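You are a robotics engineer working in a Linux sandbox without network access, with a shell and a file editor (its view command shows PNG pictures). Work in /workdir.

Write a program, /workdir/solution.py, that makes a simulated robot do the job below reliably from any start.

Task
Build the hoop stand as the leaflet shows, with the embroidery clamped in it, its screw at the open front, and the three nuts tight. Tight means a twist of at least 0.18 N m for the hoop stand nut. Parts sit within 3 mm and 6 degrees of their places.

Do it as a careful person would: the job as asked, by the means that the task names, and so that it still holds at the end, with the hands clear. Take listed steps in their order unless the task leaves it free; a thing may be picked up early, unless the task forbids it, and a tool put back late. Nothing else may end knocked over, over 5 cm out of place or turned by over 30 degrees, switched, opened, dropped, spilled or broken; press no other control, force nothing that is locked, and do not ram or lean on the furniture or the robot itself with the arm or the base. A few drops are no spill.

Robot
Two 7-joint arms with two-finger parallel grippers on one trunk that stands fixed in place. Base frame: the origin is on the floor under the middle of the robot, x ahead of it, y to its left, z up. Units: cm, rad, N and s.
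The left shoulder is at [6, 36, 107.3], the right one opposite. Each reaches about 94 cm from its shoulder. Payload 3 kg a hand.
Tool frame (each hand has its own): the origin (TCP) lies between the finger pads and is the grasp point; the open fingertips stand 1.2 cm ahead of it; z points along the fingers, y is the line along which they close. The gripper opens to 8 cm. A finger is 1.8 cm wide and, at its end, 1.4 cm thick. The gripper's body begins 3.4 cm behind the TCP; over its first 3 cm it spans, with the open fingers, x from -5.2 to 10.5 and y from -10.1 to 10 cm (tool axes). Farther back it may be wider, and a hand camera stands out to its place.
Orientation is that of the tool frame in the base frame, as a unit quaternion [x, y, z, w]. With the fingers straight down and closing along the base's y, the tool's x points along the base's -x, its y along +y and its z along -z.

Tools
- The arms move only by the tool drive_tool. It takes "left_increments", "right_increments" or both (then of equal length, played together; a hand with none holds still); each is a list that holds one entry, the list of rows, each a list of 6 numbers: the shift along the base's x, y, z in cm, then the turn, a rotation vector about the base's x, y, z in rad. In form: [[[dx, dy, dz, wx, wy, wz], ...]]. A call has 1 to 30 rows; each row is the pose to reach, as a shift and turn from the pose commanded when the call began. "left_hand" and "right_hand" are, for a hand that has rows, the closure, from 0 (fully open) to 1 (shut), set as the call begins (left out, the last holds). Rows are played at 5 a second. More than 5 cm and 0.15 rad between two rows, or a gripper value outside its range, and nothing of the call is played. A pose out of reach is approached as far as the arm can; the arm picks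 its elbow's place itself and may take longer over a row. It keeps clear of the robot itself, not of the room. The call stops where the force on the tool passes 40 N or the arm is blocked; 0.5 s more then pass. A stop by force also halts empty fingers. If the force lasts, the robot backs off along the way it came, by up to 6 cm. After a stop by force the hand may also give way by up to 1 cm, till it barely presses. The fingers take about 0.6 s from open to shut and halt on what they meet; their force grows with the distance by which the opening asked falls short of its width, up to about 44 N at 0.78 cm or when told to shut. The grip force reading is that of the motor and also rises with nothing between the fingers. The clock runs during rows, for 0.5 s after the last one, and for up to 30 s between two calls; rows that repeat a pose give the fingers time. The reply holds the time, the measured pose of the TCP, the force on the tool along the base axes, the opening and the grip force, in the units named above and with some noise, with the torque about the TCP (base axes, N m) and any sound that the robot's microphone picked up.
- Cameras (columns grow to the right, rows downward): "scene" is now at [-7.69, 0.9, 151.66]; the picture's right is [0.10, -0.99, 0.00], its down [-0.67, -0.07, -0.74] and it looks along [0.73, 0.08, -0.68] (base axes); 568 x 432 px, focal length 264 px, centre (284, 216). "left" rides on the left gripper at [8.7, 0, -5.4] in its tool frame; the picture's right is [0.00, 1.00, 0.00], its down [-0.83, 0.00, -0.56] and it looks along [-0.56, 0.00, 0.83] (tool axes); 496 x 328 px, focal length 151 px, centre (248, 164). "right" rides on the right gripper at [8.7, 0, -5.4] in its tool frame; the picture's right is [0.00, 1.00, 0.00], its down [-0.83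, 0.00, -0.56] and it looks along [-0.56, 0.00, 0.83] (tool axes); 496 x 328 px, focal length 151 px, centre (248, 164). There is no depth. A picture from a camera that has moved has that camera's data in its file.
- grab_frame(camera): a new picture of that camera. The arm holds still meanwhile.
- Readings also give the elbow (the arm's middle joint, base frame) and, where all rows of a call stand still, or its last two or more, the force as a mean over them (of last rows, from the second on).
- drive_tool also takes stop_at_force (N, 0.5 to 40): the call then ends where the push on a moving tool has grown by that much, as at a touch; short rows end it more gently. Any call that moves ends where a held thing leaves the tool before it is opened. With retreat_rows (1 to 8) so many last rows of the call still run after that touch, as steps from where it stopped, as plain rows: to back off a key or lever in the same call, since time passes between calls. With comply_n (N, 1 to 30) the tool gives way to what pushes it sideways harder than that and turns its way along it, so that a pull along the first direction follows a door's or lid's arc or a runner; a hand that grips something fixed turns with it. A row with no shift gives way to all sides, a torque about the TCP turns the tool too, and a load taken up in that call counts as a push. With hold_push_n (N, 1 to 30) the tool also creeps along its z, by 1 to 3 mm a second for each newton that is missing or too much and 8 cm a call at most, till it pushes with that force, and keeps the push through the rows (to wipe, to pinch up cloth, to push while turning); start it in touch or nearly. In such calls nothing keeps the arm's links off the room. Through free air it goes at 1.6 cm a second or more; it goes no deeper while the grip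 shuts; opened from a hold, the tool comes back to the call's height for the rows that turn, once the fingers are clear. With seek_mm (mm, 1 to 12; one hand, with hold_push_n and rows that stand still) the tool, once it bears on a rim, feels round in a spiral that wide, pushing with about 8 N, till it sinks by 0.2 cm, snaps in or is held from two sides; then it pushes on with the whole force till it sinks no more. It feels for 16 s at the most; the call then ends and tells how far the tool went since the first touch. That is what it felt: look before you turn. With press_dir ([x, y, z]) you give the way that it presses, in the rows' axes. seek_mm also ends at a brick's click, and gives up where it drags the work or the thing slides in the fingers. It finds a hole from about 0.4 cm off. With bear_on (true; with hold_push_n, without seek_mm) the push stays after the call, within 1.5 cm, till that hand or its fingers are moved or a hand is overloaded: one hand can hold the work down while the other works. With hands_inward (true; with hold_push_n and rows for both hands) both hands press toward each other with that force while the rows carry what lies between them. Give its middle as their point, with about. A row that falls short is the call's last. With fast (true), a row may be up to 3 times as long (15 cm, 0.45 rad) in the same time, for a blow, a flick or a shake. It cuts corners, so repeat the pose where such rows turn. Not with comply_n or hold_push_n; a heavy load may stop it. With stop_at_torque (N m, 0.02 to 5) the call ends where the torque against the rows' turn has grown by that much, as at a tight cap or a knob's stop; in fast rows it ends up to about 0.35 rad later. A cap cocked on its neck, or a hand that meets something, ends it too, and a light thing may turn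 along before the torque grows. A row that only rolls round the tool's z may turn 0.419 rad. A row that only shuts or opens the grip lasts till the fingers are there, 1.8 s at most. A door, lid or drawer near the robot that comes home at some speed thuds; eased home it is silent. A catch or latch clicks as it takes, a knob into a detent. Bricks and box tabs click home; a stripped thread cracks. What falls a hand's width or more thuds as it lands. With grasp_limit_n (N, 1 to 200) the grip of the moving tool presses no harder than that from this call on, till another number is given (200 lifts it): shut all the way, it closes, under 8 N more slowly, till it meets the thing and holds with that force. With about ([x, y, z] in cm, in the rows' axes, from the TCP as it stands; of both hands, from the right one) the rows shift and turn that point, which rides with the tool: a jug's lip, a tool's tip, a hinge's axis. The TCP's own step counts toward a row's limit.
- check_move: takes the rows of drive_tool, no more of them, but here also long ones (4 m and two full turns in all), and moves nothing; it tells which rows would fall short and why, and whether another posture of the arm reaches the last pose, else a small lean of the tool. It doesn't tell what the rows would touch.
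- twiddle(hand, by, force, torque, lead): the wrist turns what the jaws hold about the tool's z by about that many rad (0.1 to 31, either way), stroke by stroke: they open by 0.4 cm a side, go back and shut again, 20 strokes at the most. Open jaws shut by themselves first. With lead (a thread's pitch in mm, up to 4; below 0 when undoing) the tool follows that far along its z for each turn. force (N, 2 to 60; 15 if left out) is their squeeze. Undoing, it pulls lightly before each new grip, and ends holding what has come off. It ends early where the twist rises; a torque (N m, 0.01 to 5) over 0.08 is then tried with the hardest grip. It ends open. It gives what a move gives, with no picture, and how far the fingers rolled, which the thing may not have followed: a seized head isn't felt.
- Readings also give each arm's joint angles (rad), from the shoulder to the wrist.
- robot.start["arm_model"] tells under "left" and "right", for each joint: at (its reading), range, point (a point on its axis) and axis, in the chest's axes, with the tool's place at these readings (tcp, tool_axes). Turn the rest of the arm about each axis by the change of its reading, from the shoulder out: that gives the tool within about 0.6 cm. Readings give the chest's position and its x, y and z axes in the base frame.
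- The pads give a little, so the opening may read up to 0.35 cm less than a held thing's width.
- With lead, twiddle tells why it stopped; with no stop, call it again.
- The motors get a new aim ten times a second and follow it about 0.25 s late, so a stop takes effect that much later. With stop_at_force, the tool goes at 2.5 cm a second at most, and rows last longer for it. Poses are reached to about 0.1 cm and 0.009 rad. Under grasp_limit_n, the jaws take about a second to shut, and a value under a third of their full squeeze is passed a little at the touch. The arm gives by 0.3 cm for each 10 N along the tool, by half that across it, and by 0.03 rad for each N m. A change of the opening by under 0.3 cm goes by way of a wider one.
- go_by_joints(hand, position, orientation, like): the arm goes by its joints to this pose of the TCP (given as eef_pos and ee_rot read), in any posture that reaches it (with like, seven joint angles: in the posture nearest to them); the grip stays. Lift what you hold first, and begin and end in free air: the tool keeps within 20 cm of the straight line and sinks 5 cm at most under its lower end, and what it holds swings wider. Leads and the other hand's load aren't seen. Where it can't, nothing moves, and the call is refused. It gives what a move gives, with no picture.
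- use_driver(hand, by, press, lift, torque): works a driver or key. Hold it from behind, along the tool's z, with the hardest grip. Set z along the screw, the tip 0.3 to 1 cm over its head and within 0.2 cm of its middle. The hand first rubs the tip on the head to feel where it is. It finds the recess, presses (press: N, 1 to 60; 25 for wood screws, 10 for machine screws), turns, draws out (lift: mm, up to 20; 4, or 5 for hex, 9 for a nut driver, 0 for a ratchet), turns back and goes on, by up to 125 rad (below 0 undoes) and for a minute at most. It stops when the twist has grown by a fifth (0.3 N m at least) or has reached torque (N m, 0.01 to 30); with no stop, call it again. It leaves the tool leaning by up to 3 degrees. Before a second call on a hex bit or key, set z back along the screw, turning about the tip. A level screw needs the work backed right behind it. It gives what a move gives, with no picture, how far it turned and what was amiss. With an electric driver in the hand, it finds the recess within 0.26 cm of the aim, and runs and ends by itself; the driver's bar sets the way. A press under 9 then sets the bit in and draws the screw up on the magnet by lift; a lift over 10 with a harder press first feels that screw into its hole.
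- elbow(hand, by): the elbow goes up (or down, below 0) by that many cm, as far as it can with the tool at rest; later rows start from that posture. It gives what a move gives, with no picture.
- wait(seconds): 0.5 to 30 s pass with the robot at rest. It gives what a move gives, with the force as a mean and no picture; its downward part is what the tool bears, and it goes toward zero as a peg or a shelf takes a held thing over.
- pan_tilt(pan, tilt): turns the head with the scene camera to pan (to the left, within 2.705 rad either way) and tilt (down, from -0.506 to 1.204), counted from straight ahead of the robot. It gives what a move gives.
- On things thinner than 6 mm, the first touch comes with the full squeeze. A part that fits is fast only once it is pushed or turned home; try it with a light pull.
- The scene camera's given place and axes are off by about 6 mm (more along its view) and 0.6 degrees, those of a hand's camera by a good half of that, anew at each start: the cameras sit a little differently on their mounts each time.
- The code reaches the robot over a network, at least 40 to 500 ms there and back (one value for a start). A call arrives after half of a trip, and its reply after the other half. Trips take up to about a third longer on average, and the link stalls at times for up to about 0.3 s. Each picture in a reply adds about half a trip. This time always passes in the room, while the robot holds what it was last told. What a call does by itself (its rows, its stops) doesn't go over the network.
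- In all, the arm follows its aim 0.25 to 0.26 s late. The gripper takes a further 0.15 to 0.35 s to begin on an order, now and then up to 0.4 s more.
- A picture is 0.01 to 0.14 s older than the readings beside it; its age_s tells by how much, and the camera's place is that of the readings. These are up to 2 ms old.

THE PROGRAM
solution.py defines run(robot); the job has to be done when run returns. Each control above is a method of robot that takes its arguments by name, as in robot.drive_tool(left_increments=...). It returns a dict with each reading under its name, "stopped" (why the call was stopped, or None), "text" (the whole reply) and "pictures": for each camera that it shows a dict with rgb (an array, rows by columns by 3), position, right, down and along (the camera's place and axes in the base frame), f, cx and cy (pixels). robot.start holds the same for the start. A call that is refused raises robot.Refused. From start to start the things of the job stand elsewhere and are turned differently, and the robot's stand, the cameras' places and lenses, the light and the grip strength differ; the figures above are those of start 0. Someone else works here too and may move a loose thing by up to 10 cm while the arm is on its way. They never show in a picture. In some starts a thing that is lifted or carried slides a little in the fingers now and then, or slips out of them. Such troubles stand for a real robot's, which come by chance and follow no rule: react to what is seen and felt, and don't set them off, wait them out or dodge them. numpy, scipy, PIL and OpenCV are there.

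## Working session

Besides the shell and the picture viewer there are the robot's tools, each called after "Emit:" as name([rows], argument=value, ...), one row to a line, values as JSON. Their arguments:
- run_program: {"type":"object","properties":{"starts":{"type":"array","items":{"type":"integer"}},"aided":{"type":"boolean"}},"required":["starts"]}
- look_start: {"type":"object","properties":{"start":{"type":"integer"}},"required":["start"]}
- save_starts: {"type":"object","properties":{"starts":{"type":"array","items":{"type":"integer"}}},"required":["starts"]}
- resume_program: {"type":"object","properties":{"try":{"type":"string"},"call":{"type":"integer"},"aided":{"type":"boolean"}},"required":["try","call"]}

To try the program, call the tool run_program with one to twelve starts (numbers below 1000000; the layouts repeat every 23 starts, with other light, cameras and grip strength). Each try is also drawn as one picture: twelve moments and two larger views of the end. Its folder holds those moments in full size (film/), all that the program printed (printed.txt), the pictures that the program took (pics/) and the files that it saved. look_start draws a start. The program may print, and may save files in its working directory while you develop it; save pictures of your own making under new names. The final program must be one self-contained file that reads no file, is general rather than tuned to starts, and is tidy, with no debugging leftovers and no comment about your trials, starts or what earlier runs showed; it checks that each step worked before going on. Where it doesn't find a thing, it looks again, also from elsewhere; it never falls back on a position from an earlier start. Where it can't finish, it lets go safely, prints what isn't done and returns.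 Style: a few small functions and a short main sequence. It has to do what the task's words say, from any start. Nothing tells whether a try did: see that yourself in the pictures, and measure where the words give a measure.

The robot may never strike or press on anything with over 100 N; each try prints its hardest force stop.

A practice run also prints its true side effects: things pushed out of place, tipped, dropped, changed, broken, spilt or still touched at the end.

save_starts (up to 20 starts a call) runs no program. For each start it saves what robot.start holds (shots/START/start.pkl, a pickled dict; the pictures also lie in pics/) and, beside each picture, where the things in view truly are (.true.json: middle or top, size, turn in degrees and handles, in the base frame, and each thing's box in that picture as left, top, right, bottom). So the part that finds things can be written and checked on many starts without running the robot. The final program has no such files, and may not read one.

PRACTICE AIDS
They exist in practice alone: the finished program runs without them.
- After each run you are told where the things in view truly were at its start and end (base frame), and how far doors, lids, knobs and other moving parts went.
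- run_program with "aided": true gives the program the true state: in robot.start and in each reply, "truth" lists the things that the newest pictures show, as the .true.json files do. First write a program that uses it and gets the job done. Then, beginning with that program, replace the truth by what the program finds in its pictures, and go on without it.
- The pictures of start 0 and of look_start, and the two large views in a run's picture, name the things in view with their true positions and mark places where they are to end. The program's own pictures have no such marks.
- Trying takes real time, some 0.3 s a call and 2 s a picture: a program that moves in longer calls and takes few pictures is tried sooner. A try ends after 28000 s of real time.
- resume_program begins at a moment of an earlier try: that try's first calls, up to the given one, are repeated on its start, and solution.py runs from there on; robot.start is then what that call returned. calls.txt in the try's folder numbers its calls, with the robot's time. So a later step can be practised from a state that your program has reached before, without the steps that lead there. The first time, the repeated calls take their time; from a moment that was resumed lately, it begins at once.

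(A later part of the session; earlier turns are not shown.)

```bash
cd /workdir && wc -l src/* && cat src/a_model.py src/b_arm.py
```

```text
  227 src/a_model.py
  122 src/b_arm.py
  129 src/c_view.py
  224 src/d_find.py
  235 src/e_plan.py
  481 src/f_job.py
 1418 total
"""Builds the hoop stand in the leaflet's order: pins, reels, legs, seat ring, hoop, discs, nuts.

Lengths are in cm and angles in rad. A pose is a 4 x 4 matrix in the robot's base frame.
"""
import contextlib
import functools
import itertools
from dataclasses import dataclass

import cv2
import numpy as np
from numpy.linalg import inv, norm
from scipy.optimize import least_squares
from scipy.spatial.transform import Rotation

TABLE, FELT, PEG = 74.0, 75.0, 75.6    # heights that parts rest at
UP = np.array([0.0, 0.0, 1.0])


class Setback(Exception):
    """A step went wrong in a way that a new look and another try may mend."""


# ---------------------------------------------------------------- geometry

def pose(x=0.0, y=0.0, z=0.0, yaw=0.0, pitch=0.0, roll=0.0):
    """One pose, or an array of poses where the arguments are arrays."""
    values = np.stack(np.broadcast_arrays(x, y, z, yaw, pitch, roll), -1).astype(float)
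    flat = values.reshape(-1, 6)
    poses = np.tile(np.eye(4), (len(flat), 1, 1))
    poses[:, :3, :3] = Rotation.from_euler("ZYX", flat[:, 3:]).as_matrix()
    poses[:, :3, 3] = flat[:, :3]
    return poses.reshape(values.shape[:-1] + (4, 4))


def moved(poses, points):
    return points @ np.swapaxes(poses[..., :3, :3], -1, -2) + poses[..., None, :3, 3]


def raised(poses, height):
    return pose(z=height) @ poses


def distance(a, b):
    return norm(a[..., :3, 3] - b[..., :3, 3], axis=-1)


def is_near(a, b, shift=0.4, turn=0.04):
    return (distance(a, b) < shift) & (np.abs(a - b)[..., :3, :3].max((-1, -2)) < turn)


def heading(vectors):
    return np.arctan2(vectors[..., 1], vectors[..., 0])


def wrapped(angle, period=2 * np.pi):
    return (angle + period / 2) % period - period / 2


@dataclass(frozen=True)
class Prism:
    """An upright prism: a rectangle (half sizes) grown by a radius, perhaps with a round bore."""
    radius: float
    bottom: float
    top: float
    at: tuple = (0.0, 0.0)
    half: tuple = (0.0, 0.0)
    bore: float = 0.0

    def gap(self, points):
        """About the distance of the points from the prism; negative inside it."""
        x, y = (np.abs(points[..., k] - self.at[k]) - self.half[k] for k in (0, 1))
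        out = np.hypot(np.maximum(x, 0), np.maximum(y, 0)) + np.minimum(np.maximum(x, y), 0)
        side = np.maximum(out - self.radius, self.bore - out) if self.bore else out - self.radius
        return np.maximum(side, np.maximum(self.bottom - points[..., 2], points[..., 2] - self.top))

    def rim(self, spacing, inner=False):
        """Points round the prism at height 0, with the normals of its wall there."""
        radius = self.bore if inner else self.radius
        points, normals = [], []
        for k, signs in enumerate([(1, 1), (-1, 1), (-1, -1), (1, -1)]):
            corner = np.multiply(self.half, signs)
            count = int(radius * np.pi / 2 / spacing) + (1 if any(self.half) else 3)
            angles = list((k + (np.arange(count) + 0.5) / count) * np.pi / 2)
            centres = [corner] * count
            count = int(np.ceil(2 * self.half[k % 2] / spacing))
            angles += [(k + 1) * np.pi / 2] * count
            centres += [corner * (1 - (2 * n + 1) / count * np.eye(2)[k % 2]) for n in range(count)]
            normals += [(np.cos(a), np.sin(a), 0) for a in angles]
            points += [(*(centre + self.at), 0) for centre in centres]
        normals = np.array(normals)
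        return points + radius * normals, -normals if inner else normals


def round_about(radius, centre=(0.0, 0.0), first=0.0):
    angles = first + np.radians([0, 120, 240])
    return [(centre[0] + radius * np.cos(a), centre[1] + radius * np.sin(a)) for a in angles]


# ---------------------------------------------------------------- the kit

@dataclass(frozen=True, eq=False)
class Kind:
    """A kind of part. Its frame lies in the middle of its foot, with z along its axis."""
    name: str
    count: int
    body: tuple
    holes: tuple = ()
    colours: tuple = ()     # the first is the one that it is sought by
    level: float = 0.0      # the height of the section that it is sought by
    signs: tuple = ()       # colours, weights and prisms that it is sought by instead
    folds: int = 0          # its symmetry about z; 0 if it is round
    width: float = 0.0      # where it is gripped
    offset: float = 0.0     # of the grip from the axis
    tips: float = 0.0       # height of the fingertips over its foot
    entry: float = 0.0      # how far it slides down into its place
    drop: float = 0.0       # the last piece of that way, which it falls by itself
    rolls: bool = False     # it may lie on its side
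    homes: tuple = ()       # where the board's racks hold it

    @property
    def height(self):
        return max(prism.top for prism in self.body)

    @property
    def radius(self):
        return max(norm(prism.at) + norm(prism.half) + prism.radius for prism in self.body)


RING_CENTRE = (-2.07, 0.0)
MORTISES = round_about(8.8, RING_CENTRE)
PIN_HOLES = [(6.7, 9.0), (6.7, -9.0)]
REEL = dict(body=(Prism(1.38, 0, 0.2), Prism(1.31, 0.2, 3.6), Prism(1.38, 3.6, 3.8)),
            holes=(Prism(0.37, 0, 3.8),), level=1.5, width=2.6, tips=1.2, entry=4.7, rolls=True)

PLATE = (Prism(1.31, 0.25, 2, half=(7.6, 9.7)),)
SOCKETS = (*(Prism(0.04, 0.5, 2, at, (0.68, 0.68)) for at in MORTISES),
           *(Prism(0.32, 0.5, 2, at) for at in PIN_HOLES))
SEAT, BOSSES = (Prism(7.98, 0, 1, bore=6.3),), tuple(Prism(1, 0, 2.35, at) for at in round_about(8.8))
RIM, CLOTH = Prism(7.6, 0, 1.4, bore=6.85), Prism(6.85, 0, 0.1)
SCREW = Prism(0.25, 0.5, 1.0, (-8.4, -0.6), (0, 1.35))

BASE = Kind("base", 1, PLATE, SOCKETS, ("pale wood", "walnut"), level=1.95, folds=1,
            signs=(("pale wood", 1, PLATE), ("pale wood", -0.5, SOCKETS)))
PIN = Kind("pin", 2, (Prism(0.29, 0.1, 6.05), Prism(0.1, 0, 6.2)), (), ("brass", "glare"),
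           level=4.0, width=0.6, tips=3.7, entry=1.5, rolls=True, homes=((-10.5, -19.2), (-10.5, -23.2)))
PURPLE = Kind("purple reel", 1, colours=("purple", "white"), **REEL)
BLUE = Kind("blue reel", 1, colours=("blue", "white"), **REEL)
LEG = Kind("leg", 3, (Prism(0.05, 0, 1.3, half=(0.63, 0.63)), Prism(0.1, 1.3, 9.3, half=(0.9, 0.9)),
                      Prism(0.25, 9.3, 13.25)), (), ("walnut", "steel"),
           level=6.0, folds=4, width=0.5, tips=9.7, entry=1.3, rolls=True,
           homes=((-10.5, 23.5), (-10.5, 28.5), (-10.5, 33.5)))
RING = Kind("seat ring", 1, SEAT + BOSSES, tuple(Prism(0.37, 0, 2.35, boss.at) for boss in BOSSES), ("wood",),
            level=0.95, signs=(("pale wood", 0.5, SEAT), ("wood", 0.5, SEAT), ("wood", 0.5, BOSSES)),
            folds=3, width=1.7, offset=7.15, tips=0.15, entry=3.95)
HOOP = Kind("hoop", 1, (RIM, CLOTH, SCREW), (), ("wood", "steel"),
            level=0.6, signs=(("white", 1, (Prism(6.85, 0, 1),)), ("steel", 0.5, (SCREW,))),
            folds=1, width=0.75, offset=7.22, tips=0.4, entry=1.4)
DISC = Kind("disc", 3, (Prism(1.77, 0.06, 0.88),), (Prism(0.35, 0, 0.88),), ("walnut",),
            level=0.85, width=3.6, tips=-0.15, entry=1.6, drop=0.4)
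NUT = Kind("nut", 3, (Prism(0.7, 0, 0.4), Prism(1.27, 0.4, 1.36)), (Prism(0.28, 0, 1.36),), ("brass", "glare"),
           level=1.0, width=2.6, tips=0.3, entry=0.15)

KINDS = [BASE, HOOP, RING, LEG, PURPLE, BLUE, PIN, DISC, NUT]
STEPS = [*((PIN, pose(*at, 0.5)) for at in PIN_HOLES),
         (PURPLE, pose(*PIN_HOLES[0], 2.0)), (BLUE, pose(*PIN_HOLES[1], 2.0)),
         *((LEG, pose(*at, 0.7)) for at in MORTISES),
         (RING, pose(*RING_CENTRE, 10.0)), (HOOP, pose(*RING_CENTRE, 10.97)),
         *((DISC, pose(*at, 12.35)) for at in MORTISES),
         *((NUT, pose(*at, 13.8)) for at in MORTISES)]
NUT_HOME, LEAD = 13.25, 0.1 / (2 * np.pi)   # a tight nut's height on the base, and its way down for each rad
SNUG, TIGHT, AMPLE = 0.08, 0.2, 0.26        # twists on a nut, N m

# The felt board with all that stands fixed on and round it.
BOARD = Kind("board", 1, (
    Prism(0, -9, -1, half=(60, 90)),                                            # table
    Prism(0, -1, 0, half=(16.5, 39.0)),                                         # felt and rim
    Prism(0, 0, 1.4, (-10.5, 28.5), (1.8, 7.0)),                                # rack of the legs
    Prism(0, 0, 1.4, (-10.5, -21.2), (1.2, 3.0)),                               # rack of the pins
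    *(Prism(1.0, 0, 1.2, (-10.5, y)) for y in (3.6, 10.2, 16.8)),               # pegs of the discs
    *(Prism(1.3, 0, 0.8, at) for at in round_about(7.05, (4.4, 25.5), np.pi)),  # rests of the ring
    *(Prism(0, -1, top, (27.2 + back, 7.9), (10, 22.5))
      for back, top in ((0, 5), (2, 10), (4, 15), (6, 20), (8, 26))),           # leaflet
    Prism(0, -9, 90, (0, 70), (90, 10))))                                       # wall

# Sections of a finger: place along the tool's z, half width, inner and outer face from the opening.
FINGER = [(1.2, 0.9, 0.0, 1.4), (-0.8, 0.9, 0.0, 1.5), (-3.4, 1.1, 1.0, 3.0)]


@dataclass(eq=False)
class Thing:
    kind: Kind
    pose: np.ndarray
    slot: np.ndarray = None     # its pose on the base, once it is built in
    twist: float = 0.0          # N m that a nut has been drawn to


def without(things, *left_out):
    return [thing for thing in things if thing not in left_out]


def gap(points, things, far=3.0):
    """The distance of each point from the nearest of the things, if that is less than far."""
    flat = points.reshape(-1, 3).astype(np.float32)
    least = np.full(len(flat), far, np.float32)
    for thing in things:
        local = moved(inv(thing.pose).astype(np.float32), flat)
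        for prism in thing.kind.body:
            near = np.flatnonzero((local[:, 2] < prism.top + far)
                                  & (np.abs(local[:, 1] - prism.at[1]) < prism.half[1] + prism.radius + far))
            least[near] = np.minimum(least[near], prism.gap(local[near]))
    return least.reshape(points.shape[:-1])


@functools.cache
def hull(kind):
    """Points all over the surface of a kind of part."""
    return np.concatenate([prism.rim(1.2)[0] + UP * z for prism in kind.body
                           for z in np.linspace(prism.bottom, prism.top, int((prism.top - prism.bottom) / 1.2) + 2)])


def lies(where):
    return abs(where[2, 2]) < 0.6


def middle(thing):
    return moved(thing.pose, UP[None] * thing.kind.height / 2)[0]


# ---------------------------------------------------------------- arms

DOWN = np.diag([-1.0, 1.0, -1.0, 1.0])


def tool(x, y, z, yaw=0.0, tilt=0.0):
    """A pose of the tool with the fingers down, leaning away from the camera by tilt."""
    return pose(x, y, z, yaw, -np.asarray(tilt)) @ DOWN


class Arm:
    def __init__(self, robot, name):
        self.robot, self.name = robot, name
        self.side = 1 if name == "left" else -1
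        self.shoulder = np.array([6.0, 36.0 * self.side, 107.3])
        self.rest = tool(54, 36 * self.side, 104)
        self.mount = np.eye(4)
        self.shunned = []               # poses that the arm did not get to
        self.load = self.hold = None    # what the fingers hold, and its pose in the tool's frame
        self.read(robot.wait(seconds=0.5))
        self.aim = self.pose            # the pose that the robot was last told

    def read(self, reply):
        self.pose = pose(*reply[self.name + "_eef_pos"])
        self.pose[:3, :3] = Rotation.from_quat(reply[self.name + "_ee_rot"]).as_matrix()
        self.width = reply[self.name + "_width"]
        self.force = np.array(reply[self.name + "_ft_force"])
        self.twist = reply[self.name + "_wrist_torque"][2]
        self.elbow = np.array(reply[self.name + "_elbow"])
        return reply["stopped"]

    def coordinates(self, poses):
        """Position, yaw, pitch and roll, with the yaw counted as the wrist can turn to it."""
        turns = (poses @ DOWN)[..., :3, :3]
        angles = Rotation.from_matrix(turns.reshape(-1, 3, 3)).as_euler("ZYX").reshape(turns.shape[:-1])
        middle = heading(poses[..., :3, 3] - self.shoulder) - self.side * np.pi / 4
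        angles[..., 0] = middle + wrapped(angles[..., 0] - middle)
        return np.concatenate([poses[..., :3, 3], angles], -1)

    def turn(self, poses):
        """How far the wrist is turned from the middle of its range."""
        bearing = heading(poses[..., :3, 3] - self.shoulder)
        return wrapped(heading(poses[..., :3, 1]) - np.pi / 2 - bearing + self.side * np.pi / 4)

    def between(self, corners, step, turn):
        """The poses along a path, at most a step and a turn apart, without its first corner."""
        poses = []
        for a, b in itertools.pairwise(self.coordinates(np.array(corners))):
            count = int(max(norm((b - a)[:3]) / step, norm((b - a)[3:]) / turn)) + 1
            poses.extend(pose(*np.linspace(a, b, count + 1)[1:].T) @ DOWN)
        return poses

    def rows(self, poses):
        poses = np.array(poses)
        turns = Rotation.from_matrix(poses[:, :3, :3] @ self.aim[:3, :3].T).as_rotvec()
        return {self.name + "_increments": [np.c_[poses[:, :3, 3] - self.aim[:3, 3], turns].tolist()]}

    def drive(self, poses, opening=None, **options):
        if opening is not None:
            options[self.name + "_hand"] = float(np.clip(1 - opening / 8, 0, 1))
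        stopped = self.read(self.robot.drive_tool(**self.rows(poses), **options))
        told = poses[-1]
        if stopped:     # the aim stays on the line of the rows, as far along as the tool got
            way, short = (told - self.aim)[:3, 3], (told - self.pose)[:3, 3]
            told = pose(*short - way * (way @ short) / (way @ way + 1e-6)) @ self.pose
        self.aim = 0.6 * told + 0.4 * self.pose if is_near(told, self.pose) else self.pose
        return stopped

    def move(self, *corners, step=3.0, turn=0.14, **options):
        """Goes along the corners and comes to rest. Tells why it was stopped, if it was."""
        poses = self.between([self.aim] + [c for c in corners for _ in range(2)], step, turn)
        for part in np.array_split(np.array(poses), len(poses) // 24 + 1):
            lead_in = self.between([self.aim, part[0]], step + 0.5, turn + 0.005)
            stopped = self.drive([*lead_in, *part[1:], part[-1]][:30], **options)
            if stopped or distance(self.pose, part[-1]) > 2:
                return stopped or "out of reach"
        return None

    def grip(self, opening):
        self.drive([self.aim] * 4, opening)

    def raise_elbow(self):
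        """Brings the elbow back up if it has swung out to the side."""
        wrist, elbow = self.posture(self.pose)[1][1] - self.shoulder, self.elbow - self.shoulder
        if abs(np.cross(wrist, elbow)[2]) > 6 * norm(wrist[:2]):
            with contextlib.suppress(self.robot.Refused):
                self.read(self.robot.elbow(hand=self.name, by=15))
            DBG('elbow', self.name, (elbow + self.shoulder).round(), self.elbow.round())

    def feel(self, times):
        """The mean of the downward pull on the hand and of the twist about the upright."""
        felt = []
        for _ in range(times):
            self.read(self.robot.wait(seconds=0.5))
            felt.append((-self.force[2], self.twist))
        DBG('feel', np.round(felt, 2).T.tolist())
        return np.mean(felt, 0)

    def look(self):
        picture = self.robot.grab_frame(camera=self.name)["pictures"][self.name]
        return View(picture, self.pose, self.width, self.mount)

    def posture(self, poses):
        """For poses of the tool: how much reach is to spare (cm), and points in the wrist and forearm."""
        along = poses[..., :3, 2]
        flange = poses[..., :3, 3] - 20.7 * along
        out = flange - self.shoulder
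        out = out - along * (out * along).sum(-1, keepdims=True)
        out /= norm(out, axis=-1, keepdims=True)
        wrist = flange - 8.8 * out
        span = wrist - self.shoulder
        length, bearing = norm(span, axis=-1), heading(span)
        dip = np.arccos(np.minimum((length ** 2 + 477) / (78.6 * length), 1)) - np.arcsin(span[..., 2] / length) + 0.21
        ahead = np.stack([np.cos(bearing), np.sin(bearing), 0 * bearing], -1)
        bend = np.pi / 2 - dip - np.arctan2((along * ahead).sum(-1), -along[..., 2])
        turn = np.abs(self.turn(poses))
        spare = np.min([71.3 - length, length - 33, 10 * (bend + 0.35 - 0.1 * self.side), 10 * (2.75 - turn)], 0)
        forearm = ahead * np.cos(dip)[..., None] - UP * np.sin(dip)[..., None]
        across = np.cross(along, out)
        return spare, np.stack([flange, wrist, wrist + 7 * across, wrist - 7 * across, wrist - 9 * forearm], -2)
```

```bash
cd /workdir && cat src/c_view.py src/d_find.py
```

```text
# ---------------------------------------------------------------- pictures

# Ranges of log(red / green), log(blue / green) and log(green), all counted from the felt's.
COLOURS = {
    "pale wood": [(0.36, 0.7), (-0.33, 0.05), (0.15, 2)],
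    "wood": [(0.38, 0.7), (-0.7, -0.05), (-0.3, 2)],
    "walnut": [(0.36, 0.85), (-0.4, 0.22), (-3, 0.2)],
    "brass": [(0.15, 0.9), (-4, -0.38), (-2, 2)],
    "glare": [(0.15, 0.7), (-0.6, 0.3), (0.3, 3)],
    "steel": [(0.17, 0.39), (0.02, 0.4), (-1, 2)],
    "white": [(0.17, 0.39), (0.02, 0.4), (0.0, 2)],
    "purple": [(0.4, 1.2), (0.5, 2), (-3, 1)],
    "blue": [(-0.6, 0.25), (0.45, 2), (-3, 1)],
}


class View:
    """A picture of a hand camera. Its mount is the camera's true pose in its stated one."""

    def __init__(self, picture, hand, opening, mount):
        self.rgb = picture["rgb"].astype(np.float32)
        self.stated = pose(*picture["position"])
        axes = np.c_[picture["right"], picture["down"], picture["along"]]
        self.stated[:3, :3] = Rotation.from_matrix(axes).as_matrix()
        self.focal, self.centre = picture["f"], np.array([picture["cx"], picture["cy"]]) - 0.5
        self.camera = self.stated @ mount
        self.open = self.unhidden(hand, opening)
        red, green, blue = cv2.split(cv2.GaussianBlur(self.rgb, (0, 0), 1) + 1)
        self.felt = ((green > 1.15 * red) & (green > 1.03 * blue)) * self.open
        felt = np.median(self.rgb[self.felt > 0], 0) if self.felt.sum() > 300 else np.array([67, 88, 72])
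        self.even = ((self.rgb + 3) / (felt + 3)).astype(np.float32)
        self.shares = {}

    def share(self, *colours):
        """From 0 to 1 for each pixel: how well it has one of these colours."""
        for colour in set(colours) - set(self.shares):
            red, green, blue = cv2.split(np.log(cv2.GaussianBlur(self.even, (0, 0), 0.6)))
            inside = [np.minimum(value - low, high - value) / soft for value, (low, high), soft
                      in zip((red - green, blue - green, green), COLOURS[colour], (0.08, 0.12, 0.4))]
            self.shares[colour] = np.clip(np.min(inside, 0) + 0.5, 0, 1) * self.open
        return np.max([self.shares[colour] for colour in colours], 0)

    def unhidden(self, hand, opening):
        """1 where the gripper does not hide the scene."""
        mask = np.ones(self.rgb.shape[:2], np.float32)
        pieces = [[(x, y, z) for x in (-2, 2) for y in (-11, 11) for z in (-3.7, -6)]]
        for side, (a, b) in itertools.product((-1, 1), itertools.pairwise(FINGER)):
            pieces.append([(x, side * (opening / 2 + y), z) for z, half, *across in (a, b)
                           for x in (-half, half) for y in across])
        for piece in pieces:
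            corners = self.pixels(moved(hand, np.array(piece))).round().astype(np.int32)
            cv2.fillConvexPoly(mask, cv2.convexHull(corners), 0)
        return cv2.erode(mask, np.ones((5, 5)))

    def pixels(self, points):
        local = (points - self.camera[:3, 3]) @ self.camera[:3, :3]
        return self.centre + self.focal * local[..., :2] / np.maximum(local[..., 2:], 0.05)

    def ground(self, pixels, height):
        """Where the rays of these pixels meet a level plane."""
        rays = np.c_[(pixels - self.centre) / self.focal, np.ones(len(pixels))] @ self.camera[:3, :3].T
        return self.camera[:3, 3] + rays * (height - self.camera[2, 3]) / rays[:, 2:]

    def grain(self, points):
        """The length that one pixel covers on a level surface at these points."""
        rays = points - self.camera[:3, 3]
        return (rays ** 2).sum(-1) / np.maximum(-rays[..., 2], 1) / self.focal


def sample(image, pixels, how=cv2.INTER_LINEAR):
    return cv2.remap(image, pixels.astype(np.float32), None, how)


def level_grid(frame, half, step, height=0.0):
    x, y = np.meshgrid(*(np.arange(-h, h, step) for h in half), indexing="ij")
    return moved(frame, np.stack([x, y, np.full_like(x, height)], -1))


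def felt_matches(views, board, window):
    """For each pair of views, the pixels that show the same fibres of the felt."""
    step, half = 0.1, 12
    grid = level_grid(board, (20, 42), step)
    textures, usable = [], []
    for view in views:
        pixels = view.pixels(grid)
        grey = sample(np.log(view.rgb.sum(-1) + 10), pixels, cv2.INTER_CUBIC)
        textures.append(cv2.GaussianBlur(grey, (0, 0), 1.2) - cv2.GaussianBlur(grey, (0, 0), 4))
        felt = (sample(view.felt, pixels) > 0.5) & (view.grain(grid) < 0.3)
        usable.append(cv2.blur(felt.astype(np.float32), (2 * half + 9,) * 2) > 0.995)
    wide = half + window
    for a, b in itertools.combinations(range(len(views)), 2):
        here, there = [], []
        for i, j in wide + 16 * np.argwhere((usable[a] & usable[b])[wide:-wide:16, wide:-wide:16]):
            match = cv2.matchTemplate(textures[b][i - wide:i + wide + 1, j - wide:j + wide + 1],
                                      textures[a][i - half:i + half + 1, j - half:j + half + 1],
                                      cv2.TM_CCOEFF_NORMED)
            u, v = np.unravel_index(match.argmax(), match.shape)
            if match[u, v] > 0.55 and 0 < min(u, v) and max(u, v) < 2 * window:
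                shift = np.array([u + vertex(*match[u - 1:u + 2, v]), v + vertex(*match[u, v - 1:v + 2])])
                here.append(grid[i, j])
                there.append(grid[i, j] + board[:3, :2] @ (shift - window) * step)
        if here:
            yield views[a], views[a].pixels(np.array(here)), views[b], views[b].pixels(np.array(there))


def vertex(before, peak, after):
    """Where between three samples their parabola has its top."""
    return np.clip((after - before) / (2 * (2 * peak - before - after) + 1e-9), -1, 1)


def calibrate(views, board):
    """Finds the camera mount under which all views agree about the felt, and gives it to them."""
    def mismatch(values):
        for view in views:
            view.camera = view.stated @ pose(*values)
        return np.concatenate([a.ground(p, FELT) - b.ground(q, FELT) for a, p, b, q in pairs])[:, :2].ravel()

    values = np.zeros(6)
    for window in (22, 6, 3):
        pairs = list(felt_matches(views, board, window))
        if sum(len(pair[1]) for pair in pairs) < 40:
            raise Setback("too little felt was seen to check the camera")
        for loss in ("soft_l1", "cauchy"):
            values = least_squares(mismatch, values, loss=loss, f_scale=0.03).x
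        left = mismatch(values)
    DBG('cal', len(left) // 2, np.median(np.abs(left)).round(4), values.round(4))
    return pose(*values)


# ---------------------------------------------------------------- finding things

@functools.cache
def edges(kind):
    """Samples of the level edges: points, normals of the wall, and +1 on top or -1 below."""
    spacing = 0.35 if kind.radius > 5 else 0.15
    found = []
    for prism in (prism for prism in kind.body if prism.radius + prism.half[0] > 0.2):
        for inner in (False, True)[:1 + bool(prism.bore)]:
            points, normals = prism.rim(spacing, inner)
            found += [(points + UP * prism.top, normals, 1), (points + UP * prism.bottom, normals, -1)]
    for hole in kind.holes:
        points, normals = hole.rim(0.15)
        found.append((points + UP * hole.top, -normals, 1))
    return [np.concatenate(part) for part in zip(*((p, n, np.full(len(p), f)) for p, n, f in found))]


def outline(thing, view, others):
    """The edges of a thing that a view shows: points in its frame, and outward normals in the picture."""
    eye = moved(inv(thing.pose), view.camera[None, :3, 3])[0]
    points, normals, faces = edges(thing.kind)
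    rays = (eye - points) / norm(eye - points, axis=1, keepdims=True)
    wall, lid = (rays * normals).sum(1), rays[:, 2] * faces
    shown = (lid > 0.1) | (wall > 0.3)
    outward = np.where(lid[:, None] > 0.1, normals, UP * faces[:, None])
    found = [(points[shown], np.cross(UP, normals[shown]), outward[shown])]
    for prism in thing.kind.body:
        rim, normals = prism.rim(prism.radius / 30)
        facing = ((eye - rim) * normals).sum(1) > 0
        heights = np.arange(prism.bottom + 0.2, prism.top - 0.1, 0.15)[:, None]
        for k in np.flatnonzero(facing != np.roll(facing, 1)):
            side = np.cross(eye - rim[k], UP)
            side *= np.sign(side[:2] @ (rim[k, :2] - prism.at)) / norm(side)
            found.append((rim[k] + UP * heights, UP + 0 * heights, side + 0 * heights))
    points, along, outward = (np.concatenate(part) for part in zip(*found))
    pixels, along, outward = (view.pixels(moved(thing.pose, points + 0.01 * d)) for d in (0, along, outward))
    normals = (along - pixels) @ [[0, 1], [-1, 0]]
    normals *= (np.sign((normals * (outward - pixels)).sum(1)) / (norm(normals, axis=1) + 1e-9))[:, None]
    rays = moved(thing.pose, points[:, None] + (eye - points)[:, None] * np.linspace(0.08, 0.85, 24)[:, None] ** 2)
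    clear = gap(rays, [thing, *others], far=0.0).min(1) > -0.02
    clear &= sample(view.open, pixels[None] + 3 * normals * [[[1]], [[-1]]]).min(0) > 0.9
    return points[clear], normals[clear]


def nearest_edges(view, colours, pixels, normals, span):
    """How far along each normal the picture has an edge of such a colour, and how clear that is."""
    steps = np.arange(-span - 2, span + 2.1, 0.5)
    lines = pixels[:, None] + normals[:, None] * steps[:, None]
    tones = sample(view.even, lines, cv2.INTER_CUBIC) @ [[0.15, 1, 0], [0.15, -1, -0.7], [0.1, 0, 0.7]]
    slope = norm(tones[:, 5:-1] - tones[:, 2:-4] + tones[:, 4:-2] - tones[:, 1:-5], axis=-1)
    slope /= 2 * tones[..., 0].mean(1, keepdims=True) + 0.2
    own = sample(view.share(*colours), lines)
    peak = slope[:, 1:-1]
    worth = peak * (peak >= np.maximum(slope[:, :-2], slope[:, 2:])) * (own[:, :-8] + 0.03) * (1 - 0.6 * own[:, 8:])
    worth *= 1 - 0.4 * (steps[4:-4] / span) ** 2
    rows, best = np.arange(len(lines)), worth.argmax(1)
    shift = steps[best + 4] + 0.5 * vertex(*(slope[rows, best + k] for k in range(3)))
    return shift, np.clip(worth[rows, best] / 0.1 - 0.2, 0, 1)


def fit(thing, views, others, play, frame=None, search=0.6):
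    """Fits the thing's outline to the pictures. Returns its pose and the share of the outline that agrees.

    play says how freely it may shift along and turn about the frame's axes, in the order of pose().
    """
    frame = thing.pose if frame is None else frame
    rest, play, values = inv(frame) @ thing.pose, np.array(play, float), np.zeros(6)
    for stage, reach in enumerate(search * np.array([1, 0.7, 0.4, 0.2, 0.1])):
        now = Thing(thing.kind, frame @ pose(*values * play) @ rest)
        if stage in (0, 2):
            outlines = [(view, *outline(now, view, others)) for view in views]
        seen = []
        for view, points, normals in outlines:
            if len(points) > 5:
                pixels = view.pixels(moved(now.pose, points))
                span = int(np.clip(reach * view.focal / distance(view.camera, now.pose) + 1, 2, 16))
                shift, worth = nearest_edges(view, thing.kind.colours, pixels, normals, span)
                seen.append((view, points, normals, pixels + normals * shift[:, None], worth, span + 0 * worth))
        if not seen:
            return thing.pose, 0.0
        worth, span = (np.concatenate([entry[k] for entry in seen]) for k in (4, 5))
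        for softness in (0.6, 0.4, 0.25, 0.25):
            trials = frame @ pose(*((values + 1e-3 * np.eye(7, 6, -1)) * play).T) @ rest
            errors = np.concatenate([((view.pixels(moved(trials, points)) - found) * normals).sum(-1)
                                     for view, points, normals, found, *_ in seen], 1)
            slopes = (errors[1:] - errors[0]) / 1e-3
            weighted = slopes * 0.5 * worth / (1 + (errors[0] / (softness * span)) ** 2)
            values -= np.linalg.solve(weighted @ slopes.T + np.eye(6), weighted @ errors[0] + values)
    DBGFIT(locals())
    return frame @ pose(*values * play) @ rest, float((worth * (np.abs(errors[0]) < 1)).sum() / (len(worth) + 8))


def consensus(views, grid, image):
    """The mean of what the views show at the points of a grid, the sharper ones counting more."""
    total = weight = 1e-3
    for view in views:
        pixels, sharpness = view.pixels(grid), view.grain(grid) ** -2
        total = total + sharpness * sample(image(view), pixels)
        weight = weight + sharpness * sample(view.open, pixels)
    return (total / (weight + 0.05)).astype(np.float32)


def find_board(views):
    grid = level_grid(pose(78, 0, FELT), (35, 70), 0.2)
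    felt = (consensus(views, grid, lambda view: view.felt) > 0.35).astype(np.uint8)
    points = grid[cv2.morphologyEx(felt, cv2.MORPH_OPEN, np.ones((7, 7))) > 0]
    if len(points) < 1000:
        raise Setback("the felt board is not in sight")
    (x, y), _, angle = cv2.minAreaRect(points[:, :2].astype(np.float32))
    return Thing(BOARD, pose(x, y, FELT, wrapped(np.radians(angle), np.pi / 2)))


def guesses(kind, views, board, rest):
    """Likely poses of things of a kind that rest in this way (a pose over the board's middle)."""
    step, lying = 0.2, lies(rest)
    level = rest[2, 3] + rest[2, 2] * kind.level
    grid = level_grid(board @ pose(-2, 2), (22, 54), step, level)
    folds = 1 if lying else kind.folds
    yaws = np.arange(0, 2 * np.pi / folds - 0.01, np.radians(7.5)) if folds else [0.0]
    size = round((kind.height / 2 if lying else kind.radius) / step) + 5.49
    patch = level_grid(pose(step / 2, step / 2), (size * step, size * step), step, level)
    scores = np.zeros((len(yaws), *grid.shape[:2]), np.float32)
    for colour, weight, prisms in kind.signs or [(kind.colours[0], 1, kind.body)]:
        votes = np.maximum(consensus(views, grid, lambda view: view.share(colour) - view.felt), 0)
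        for score, yaw in zip(scores, yaws):
            local = moved(inv(pose(yaw=yaw) @ rest), patch)
            gaps = np.min([prism.gap(local) for prism in prisms], 0)
            inside, around = gaps <= 0, (gaps > 0.3) & (gaps < 0.9)
            score += weight * cv2.filter2D(votes, -1, inside / inside.sum() - around / around.sum())
    best, turn = scores.max(0), scores.argmax(0)
    peaks = np.argwhere((best == cv2.dilate(best, np.ones((13, 13)))) & (best > 0.15))
    peaks = sorted(map(tuple, peaks), key=lambda peak: -best[peak])[:2 * kind.count]
    return [pose(*grid[peak][:2], FELT, heading(board[:2, 0]) + yaws[turn[peak]]) @ rest for peak in peaks]


def nearest_views(views, point, count=5):
    showing = [view for view in views if sample(view.open, view.pixels(point[None, None]))[0, 0] > 0.5]
    return sorted(showing, key=lambda view: view.grain(point))[:count]


def thickness(kind):
    """The height of the axis of a part that lies on its side."""
    return max(prism.half[0] + prism.radius for prism in kind.body)


def on_side(kind):
    """The pose of a part that lies on its side, with its middle over the origin."""
    return pose(-kind.height / 2, 0, thickness(kind), pitch=np.pi / 2)


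def rested(thing, board):
    """The thing's pose set level on the surface that it is nearly on, if there is one."""
    kind, where = thing.kind, thing.pose
    if lies(where):
        turn, lift = pose(yaw=heading(where[:3, 2]), pitch=np.pi / 2), thickness(kind)
    else:
        turn, lift = pose(yaw=heading(where[:3, 0])), kind.height / 2
    x, y, z = middle(thing)
    on_board = gap(np.array([x, y, FELT - 0.5]), [board]) < 0
    floors = [FELT, FELT + 2] + [PEG] * (kind is DISC) if on_board else [TABLE]
    floor = min(floors, key=lambda floor: abs(z - lift - floor))
    if kind is RING or z - lift - floor > 0.33 or turn[:3, 2] @ where[:3, 2] < np.cos(0.3 / kind.radius):
        return where
    return pose(x, y, floor + lift) @ turn @ pose(z=-kind.height / 2)


def track(thing, views, things, search=0.3):
    """Corrects the pose of a thing from pictures. Tells whether they show it about there.

    One picture tells the distance of a small thing poorly, so there only a clear difference counts.
    """
    kind = thing.kind
    play = [search, search, 0.01, 0.05 if kind.folds or lies(thing.pose) else 0, 0, 0]
    if kind is RING:
        play[2], play[4], play[5] = 0.1, 0.02, 0.02
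    where, support = fit(thing, views, without(things, thing), play, pose(*middle(thing)), search)
    doubt = 0.45 if len(views) == 1 and kind.radius < 5 else 0
    DBG('track', thing, where, support)
    if support > 0.45 and distance(where, thing.pose) > doubt:
        thing.pose = where
    return support > 0.45


def is_gone(thing, view):
    """Whether a view shows bare felt where a thing should be."""
    pixels = view.pixels(moved(thing.pose, hull(thing.kind)))[None]
    shown, bare = sample(view.open, pixels), sample(cv2.erode(view.felt, np.ones((5, 5))), pixels)
    DBG('gone', thing, shown.mean(), bare.mean(), distance(view.camera, thing.pose))
    return distance(view.camera, thing.pose) < 50 * thing.kind.width and bare.mean() > 0.08 + 0.2 * shown.mean()


def find(kind, count, views, known, hints, riders=()):
    """Up to so many things of a kind, apart from the known ones, of which the board is the first.

    hints are the poses to try first; riders are parts built onto the thing, which hide some of it.
    """
    board, found = known[0].pose, []
    rests = [pose(z=floor + 0.4 * (kind in (RING, DISC))) for floor in (0, 2)]
    if kind.rolls:
        rests[1:1] = [raised(on_side(kind), floor) for floor in (0, -1, 2)]
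    first = hints + [board @ pose(*home) for home in kind.homes]
    for batch in itertools.chain([first], (guesses(kind, views, board, rest) for rest in rests)):
        rated = []
        for where in batch:
            thing, lean = Thing(kind, where), 0.1 if kind.offset else 0.02
            play = (0.5, 0.5, 0.01 if batch is first else 0.7, 0.1 if kind.folds or lies(where) else 0, lean, lean)
            for search in (0.5 if batch is first else 1.2, 0.4):
                near = nearest_views(views, middle(thing))
                others = known + found + [Thing(rider.kind, thing.pose @ rider.slot) for rider in riders]
                thing.pose, support = fit(thing, near, others, play, pose(*middle(thing)), search)
            thing.pose = rested(thing, known[0])
            rated.append((support, thing, near, others))
        for support, thing, near, others in sorted(rated, key=lambda entry: -entry[0]):
            core = moved(thing.pose, hull(kind))
            DBG('guess', thing, thing.pose, support)
            if support > 0.55 and np.mean(gap(core, known + found) < -0.3) < 0.15 \
                    and all(norm(middle(thing) - middle(other)) > 1 for other in known[1:] + found):
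                track(thing, near, others)
                found.append(thing)
            if len(found) == count:
                return found
    return found
```

```bash
cd /workdir && cat src/e_plan.py
```

```text
# ---------------------------------------------------------------- planning

TILTS = 0.15 * np.arange(-10, 11)
TURNS = np.radians(np.arange(0, 360, 15))


@functools.cache
def hand_shape(opening):
    """Points on the gripper, and how much a distance counts at each. The fingertips may come closest."""
    fingers = [(x, side * (opening / 2 + y), z) for side in (-1, 1) for x in (-0.9, 0, 0.9)
               for z, *across in ((0.7, 0, 0.7, 1.4), (-0.7, 0, 1.5), (-2.1, 0.5, 2.3)) for y in across]
    body = list(itertools.product((-2.2, -0.7, 0.7, 2.2), np.linspace(-10.3, 10.3, 16), (-3.5,)))
    body += itertools.product((-2.4, 2.4), np.linspace(-10.3, 10.3, 14), (-5.5, -7.5, -9.5))
    body += itertools.product((-4.4, 0, 4.4), (-3, -1, 1, 3), (-11.3, -14))
    body += itertools.product((-2.4, 2.4), (-9.3, -7, -5, 5, 7, 9.3), (-12, -15))
    body += itertools.product((-5.2, -3.7), (-1.5, 0, 1.5), (-4.8, -8))
    body += [(x, y, z) for x, z in ((7.7, -5.8), (9.5, -4.5), (10.3, -5.6), (10.9, -6.8), (9.5, -8.2), (6, -8), (4, -9))
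             for y in (-1.3, 0, 1.3)]
    return np.array(fingers + body), np.array([1.0] * len(fingers) + [0.6] * len(body))


def ease(arm, poses, opening, things):
    """How easily the arm takes these poses among the things: 1 with room to spare, below 0 not at all."""
    spare, joints = arm.posture(poses)
    rating = np.minimum(spare / 3, 1)
    within = rating > 0
    points, worth = hand_shape(round(opening, 1))
    room = np.minimum((gap(moved(poses[within], points), things) * worth).min(-1),
                      (gap(joints[within], things, far=8).min(-1) - 5.2) / 2)
    rating[within] = np.minimum(rating[within], (room - 0.3) / 0.5)
    return rating


def route(arm, start, goal, things, opening, load=None):
    """The corners of a free way up, across and down to the goal, or None. load: points that the tool carries."""
    def is_free(corners, room):
        poses = np.array(arm.between(corners, 1.2, 0.1))
        points, _ = hand_shape(round(opening, 1))
        points = points if load is None else np.concatenate([points, load])
        return ease(arm, poses, opening, things).min() > 0 and gap(moved(poses, points), things).min() > room

    def drawn_in(where):
        out = (where[:3, 3] - arm.shoulder) * (1, 1, 0)
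        return pose(*out * (min(64 / norm(out), 1) - 1)) @ where

    for detour in (False, True):
        for height in np.arange(min(start[2, 3], goal[2, 3]), 116, 2.0):
            up, over = (raised(end, max(height - end[2, 3], 0)) for end in (start, goal))
            across = [up, drawn_in(up), drawn_in(over), over] if detour else [up, over]
            if is_free(across, 2.0 if load is None else 2.4) and is_free([start, up], 0.2) and is_free([over, goal], 0.2):
                return across + [goal]
    return None


def grasps(kind):
    """The tool's poses in a part's frame, by side of the part, tilt and turn."""
    sides = np.array([-1, 1] if kind.offset else [0])[:, None, None]
    tilts = TILTS[:, None]
    heights = kind.tips + 1.2 * np.cos(tilts) + 0.9 * np.abs(np.sin(tilts))
    return pose(yaw=TURNS) @ tool(0, sides * kind.offset, heights, 0, tilts)


def grasp_at(kind, where, grasp):
    """The tool's pose for a grasp, raised where the fingertips would meet what the part lies on."""
    hand = where @ grasp
    if lies(where):
        return raised(hand, np.maximum(0.6, np.abs(hand[..., 2, :3]) @ (0.9, 0, 1.2) + 0.05 - thickness(kind)))
    on_peg = abs(where[2, 3] - PEG) < 0.1
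    return raised(hand, 0 if on_peg else max(0.2 - kind.tips, 0))


def ready(poses):
    """Where the hand looks from before it closes in, and where it draws back to."""
    return raised(poses, 2.2) @ pose(z=-4)


def opening_for(kind):
    return kind.width + 1.8


def ease_at_part(arm, poses, kind, where, things):
    """How easily the open hand gets to these poses at a part and away again."""
    things = things + [Thing(kind, where)]
    rating = np.where((np.abs(poses[..., 2, 1]) < 0.2) & (poses[..., 2, 2] < -0.45), 1.0, -1.0)
    for stop in (poses, ready(poses), raised(poses, 2.2)):
        left = rating > 0
        if left.any():
            rating[left] = np.minimum(rating[left], ease(arm, stop[left], opening_for(kind), things))
    return rating


def merit(arm, poses, kind, where, things):
    """Like ease_at_part, but lower for a leaning hand and a twisted wrist, and -inf where it cannot be done."""
    rating = ease_at_part(arm, poses, kind, where, things)
    for shunned in arm.shunned:
        rating[is_near(poses, shunned, 9, 0.3)] = 0
    lean, twist = np.arccos(np.clip(-poses[..., 2, 2], -1, 1)), np.abs(arm.turn(poses) - arm.side * np.pi / 4)
    return np.where(rating > 0, np.sqrt(np.abs(rating)) - 0.15 * lean - 0.03 * twist, -np.inf)


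def alike(kind):
    """The steps of TURNS after which a part looks the same."""
    return np.arange(0, len(TURNS), len(TURNS) // kind.folds if kind.folds else 1)


def hover(kind, target):
    return raised(target, kind.entry + 2.6)


def plan_grasp(arms, part, things):
    """The best grasp of a part where it is: its merit, the arm and the grasp."""
    local = grasps(part.kind).reshape(-1, 4, 4)
    tools = grasp_at(part.kind, part.pose, local)
    merits = np.array([merit(arm, tools, part.kind, part.pose, without(things, part)) for arm in arms])
    hand, best = np.unravel_index(merits.argmax(), merits.shape)
    return merits.max(), arms[hand], local[best]


def plan_move(arms, part, goal, things, least=0.0):
    """An arm, the part's pose and a grasp with which it can be taken from there to the goal, or None."""
    kind, local, others, options = part.kind, grasps(part.kind), without(things, part), []
    either_end = lies(part.pose) and kind.rolls and not kind.folds
    ends = grasp_at(kind, goal, local) if lies(goal) else raised(goal @ local, kind.drop)
    for arm in arms:
        puts = merit(arm, ends, kind, goal, others)
        puts = np.array([np.roll(puts, -step, -1) for step in alike(kind)])
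        for where in [part.pose] + [part.pose @ pose(z=kind.height, pitch=np.pi)] * int(either_end):
            total = merit(arm, grasp_at(kind, where, local), kind, where, others) + puts.max(0)
            options += [(total[at], arm, where, local[at], TURNS[alike(kind)[puts.argmax(0)[at]]])
                        for at in map(tuple, np.argwhere(total > least))]
    for _, arm, where, grasp, turn in sorted(options, key=lambda option: -option[0])[:12]:
        take = grasp_at(kind, where, grasp)
        load = moved(inv(take) @ where, hull(kind))
        put = goal @ pose(yaw=turn) @ inv(where) @ take
        way = route(arm, ready(take), hover(kind, put), others, kind.width, load)
        if way and route(arm, arm.pose, ready(take), things, opening_for(kind)):
            DBG('plan', arm, take, put, _)
            return arm, where, grasp
    return None


def plan_put(arm, goal, things):
    """The goal turned so that the arm can set its load there as it holds it."""
    kind = arm.load.kind
    goals = goal @ pose(yaw=TURNS[alike(kind)])
    for lift in (kind.drop, 0.8):
        merits = merit(arm, raised(goals @ inv(arm.hold), lift), kind, goal, things)
        if merits.max() > -np.inf:
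            return goals[merits.argmax()]
    raise Setback(f"the place for the {kind.name} is out of reach")


def fixtures(board):
    return Thing(Kind("fixtures", 1, BOARD.body[2:]), board.pose)


def free_spots(part, goal, things, lying=False):
    """Free places on the felt where a part can wait on its way to the goal, the best first."""
    kind = part.kind
    size = kind.height / 2 if lying else kind.radius
    points = level_grid(things[0].pose, (15 - size, 37.5 - size), 1.0).reshape(-1, 3)
    yaws = heading(goal[:3, 0]) + np.radians([0, 60, -60, 105, -105, 180] if kind.offset or lying else [0])
    spots = pose(*points.T, yaws[:, None]).reshape(-1, 4, 4) @ (on_side(kind) if lying else pose())
    room = gap(moved(spots, hull(kind)), [fixtures(things[0])] + without(things[1:], part)).min(-1)
    worth = room - 0.03 * distance(spots, part.pose) - 0.06 * distance(spots, goal) - 0.05 * spots[:, 0, 3]
    chosen = []
    for spot in spots[room > 0.9][np.argsort(-worth[room > 0.9])]:
        if all(distance(spot, other) > 3.5 or spot[:3, 1] @ other[:3, 1] < 0.9 for other in chosen):
            chosen.append(spot)
            if len(chosen) == 30:
                break
    return chosen


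def remoteness(arms, points):
    return np.min([norm((points - arm.shoulder)[..., :2], axis=-1) for arm in arms], 0)


def side_grips(arms, base, way, things):
    """Poses of both shut hands beside the base from which they can go along the way, or None."""
    quarters = round(heading(base.pose[:3, 0]) / (np.pi / 2))
    frame, half = base.pose @ pose(yaw=-quarters * np.pi / 2), (8.9 if quarters % 2 else 11)
    stops = pose(*way[[0, len(way) // 2, -1]].T)[:, None]
    for along in (-5.5, -7, -3, 0):
        hands = []
        for arm in arms:
            tools = np.concatenate([frame @ tool(along, arm.side * (half + out), 1.9, yaw, TILTS[6:-6])
                                    for yaw, out in ((0, 2.3), (-arm.side * np.pi / 2, 1.8), (np.pi, 2.3))])
            rating = ease(arm, stops @ tools, 0, things).min(0)
            if rating.max() > 0:
                hands.append(tools[np.argmax((rating > 0) * (rating - tools[:, 2, 2]))])
        if len(hands) == 2:
            return hands
    return None


def plan_slide(arms, base, holes, things):
    """How to slide the base so that these holes, and less urgently the legs' holes, are within easy reach.

    Returns the cost, the shift, the two hands' poses and the points that all this sweeps over.
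    """
    shifts = level_grid(pose(-7), (10, 14), 0.5).reshape(-1, 3)
    now, later = (remoteness(arms, moved(base.pose, np.array([(*at, 0) for at in group])) + shifts[:, None]).max(1)
                  for group in (holes, MORTISES))
    costs = np.maximum(now, 84) + 0.5 * np.maximum(later, 84) + np.abs(shifts) @ (0.05, 0.2, 0) + shifts.any(1)
    apart = [fixtures(things[0])] + [thing for thing in without(things[1:], base) if thing.slot is None]
    rim = moved(base.pose, hull(BASE))
    needed = np.minimum(gap(rim, apart) - 0.05, 0.7)
    for index in np.argsort(costs):
        way = np.linspace(0, 1, int(norm(shifts[index]) / 1.5) + 2)[:, None] * shifts[index]
        if not way.any():
            return costs[index], None, None, None
        hands = (gap(rim + way[:, None], apart) >= needed).all() and side_grips(arms, base, way, things)
        if hands:
            swept = np.concatenate([rim, *moved(np.array(hands), hand_shape(0)[0])]) + way[:, None]
            return costs[index], shifts[index], hands, swept.reshape(-1, 3)


def plan_strokes(arms, nut, things):
    """The arm, its grasp of a nut where a stroke begins, and the angle of a stroke."""
    where, options = pose(*nut.pose[:2, 3], FELT + NUT_HOME), []
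    for arm in arms:
        local = grasps(NUT)[0]
        ratings = ease_at_part(arm, where @ local, NUT, where, without(things, nut))
        for tilt, first, count in itertools.product(range(len(TILTS)), range(len(TURNS)), range(2, 11)):
            least = ratings[tilt, first - np.arange(count + 1)].min()
            if least > 0:
                facing = np.cos(TURNS[first] - count * TURNS[1] / 2)
                worth = np.log(count) + np.log(least + 0.2) - 1.5 * abs(TILTS[tilt]) + 0.05 * facing
                options.append((worth, arm, local[tilt, first], count * TURNS[1]))
    if not options:
        raise Setback("a nut is out of reach")
    return max(options, key=lambda option: option[0])[1:]
```

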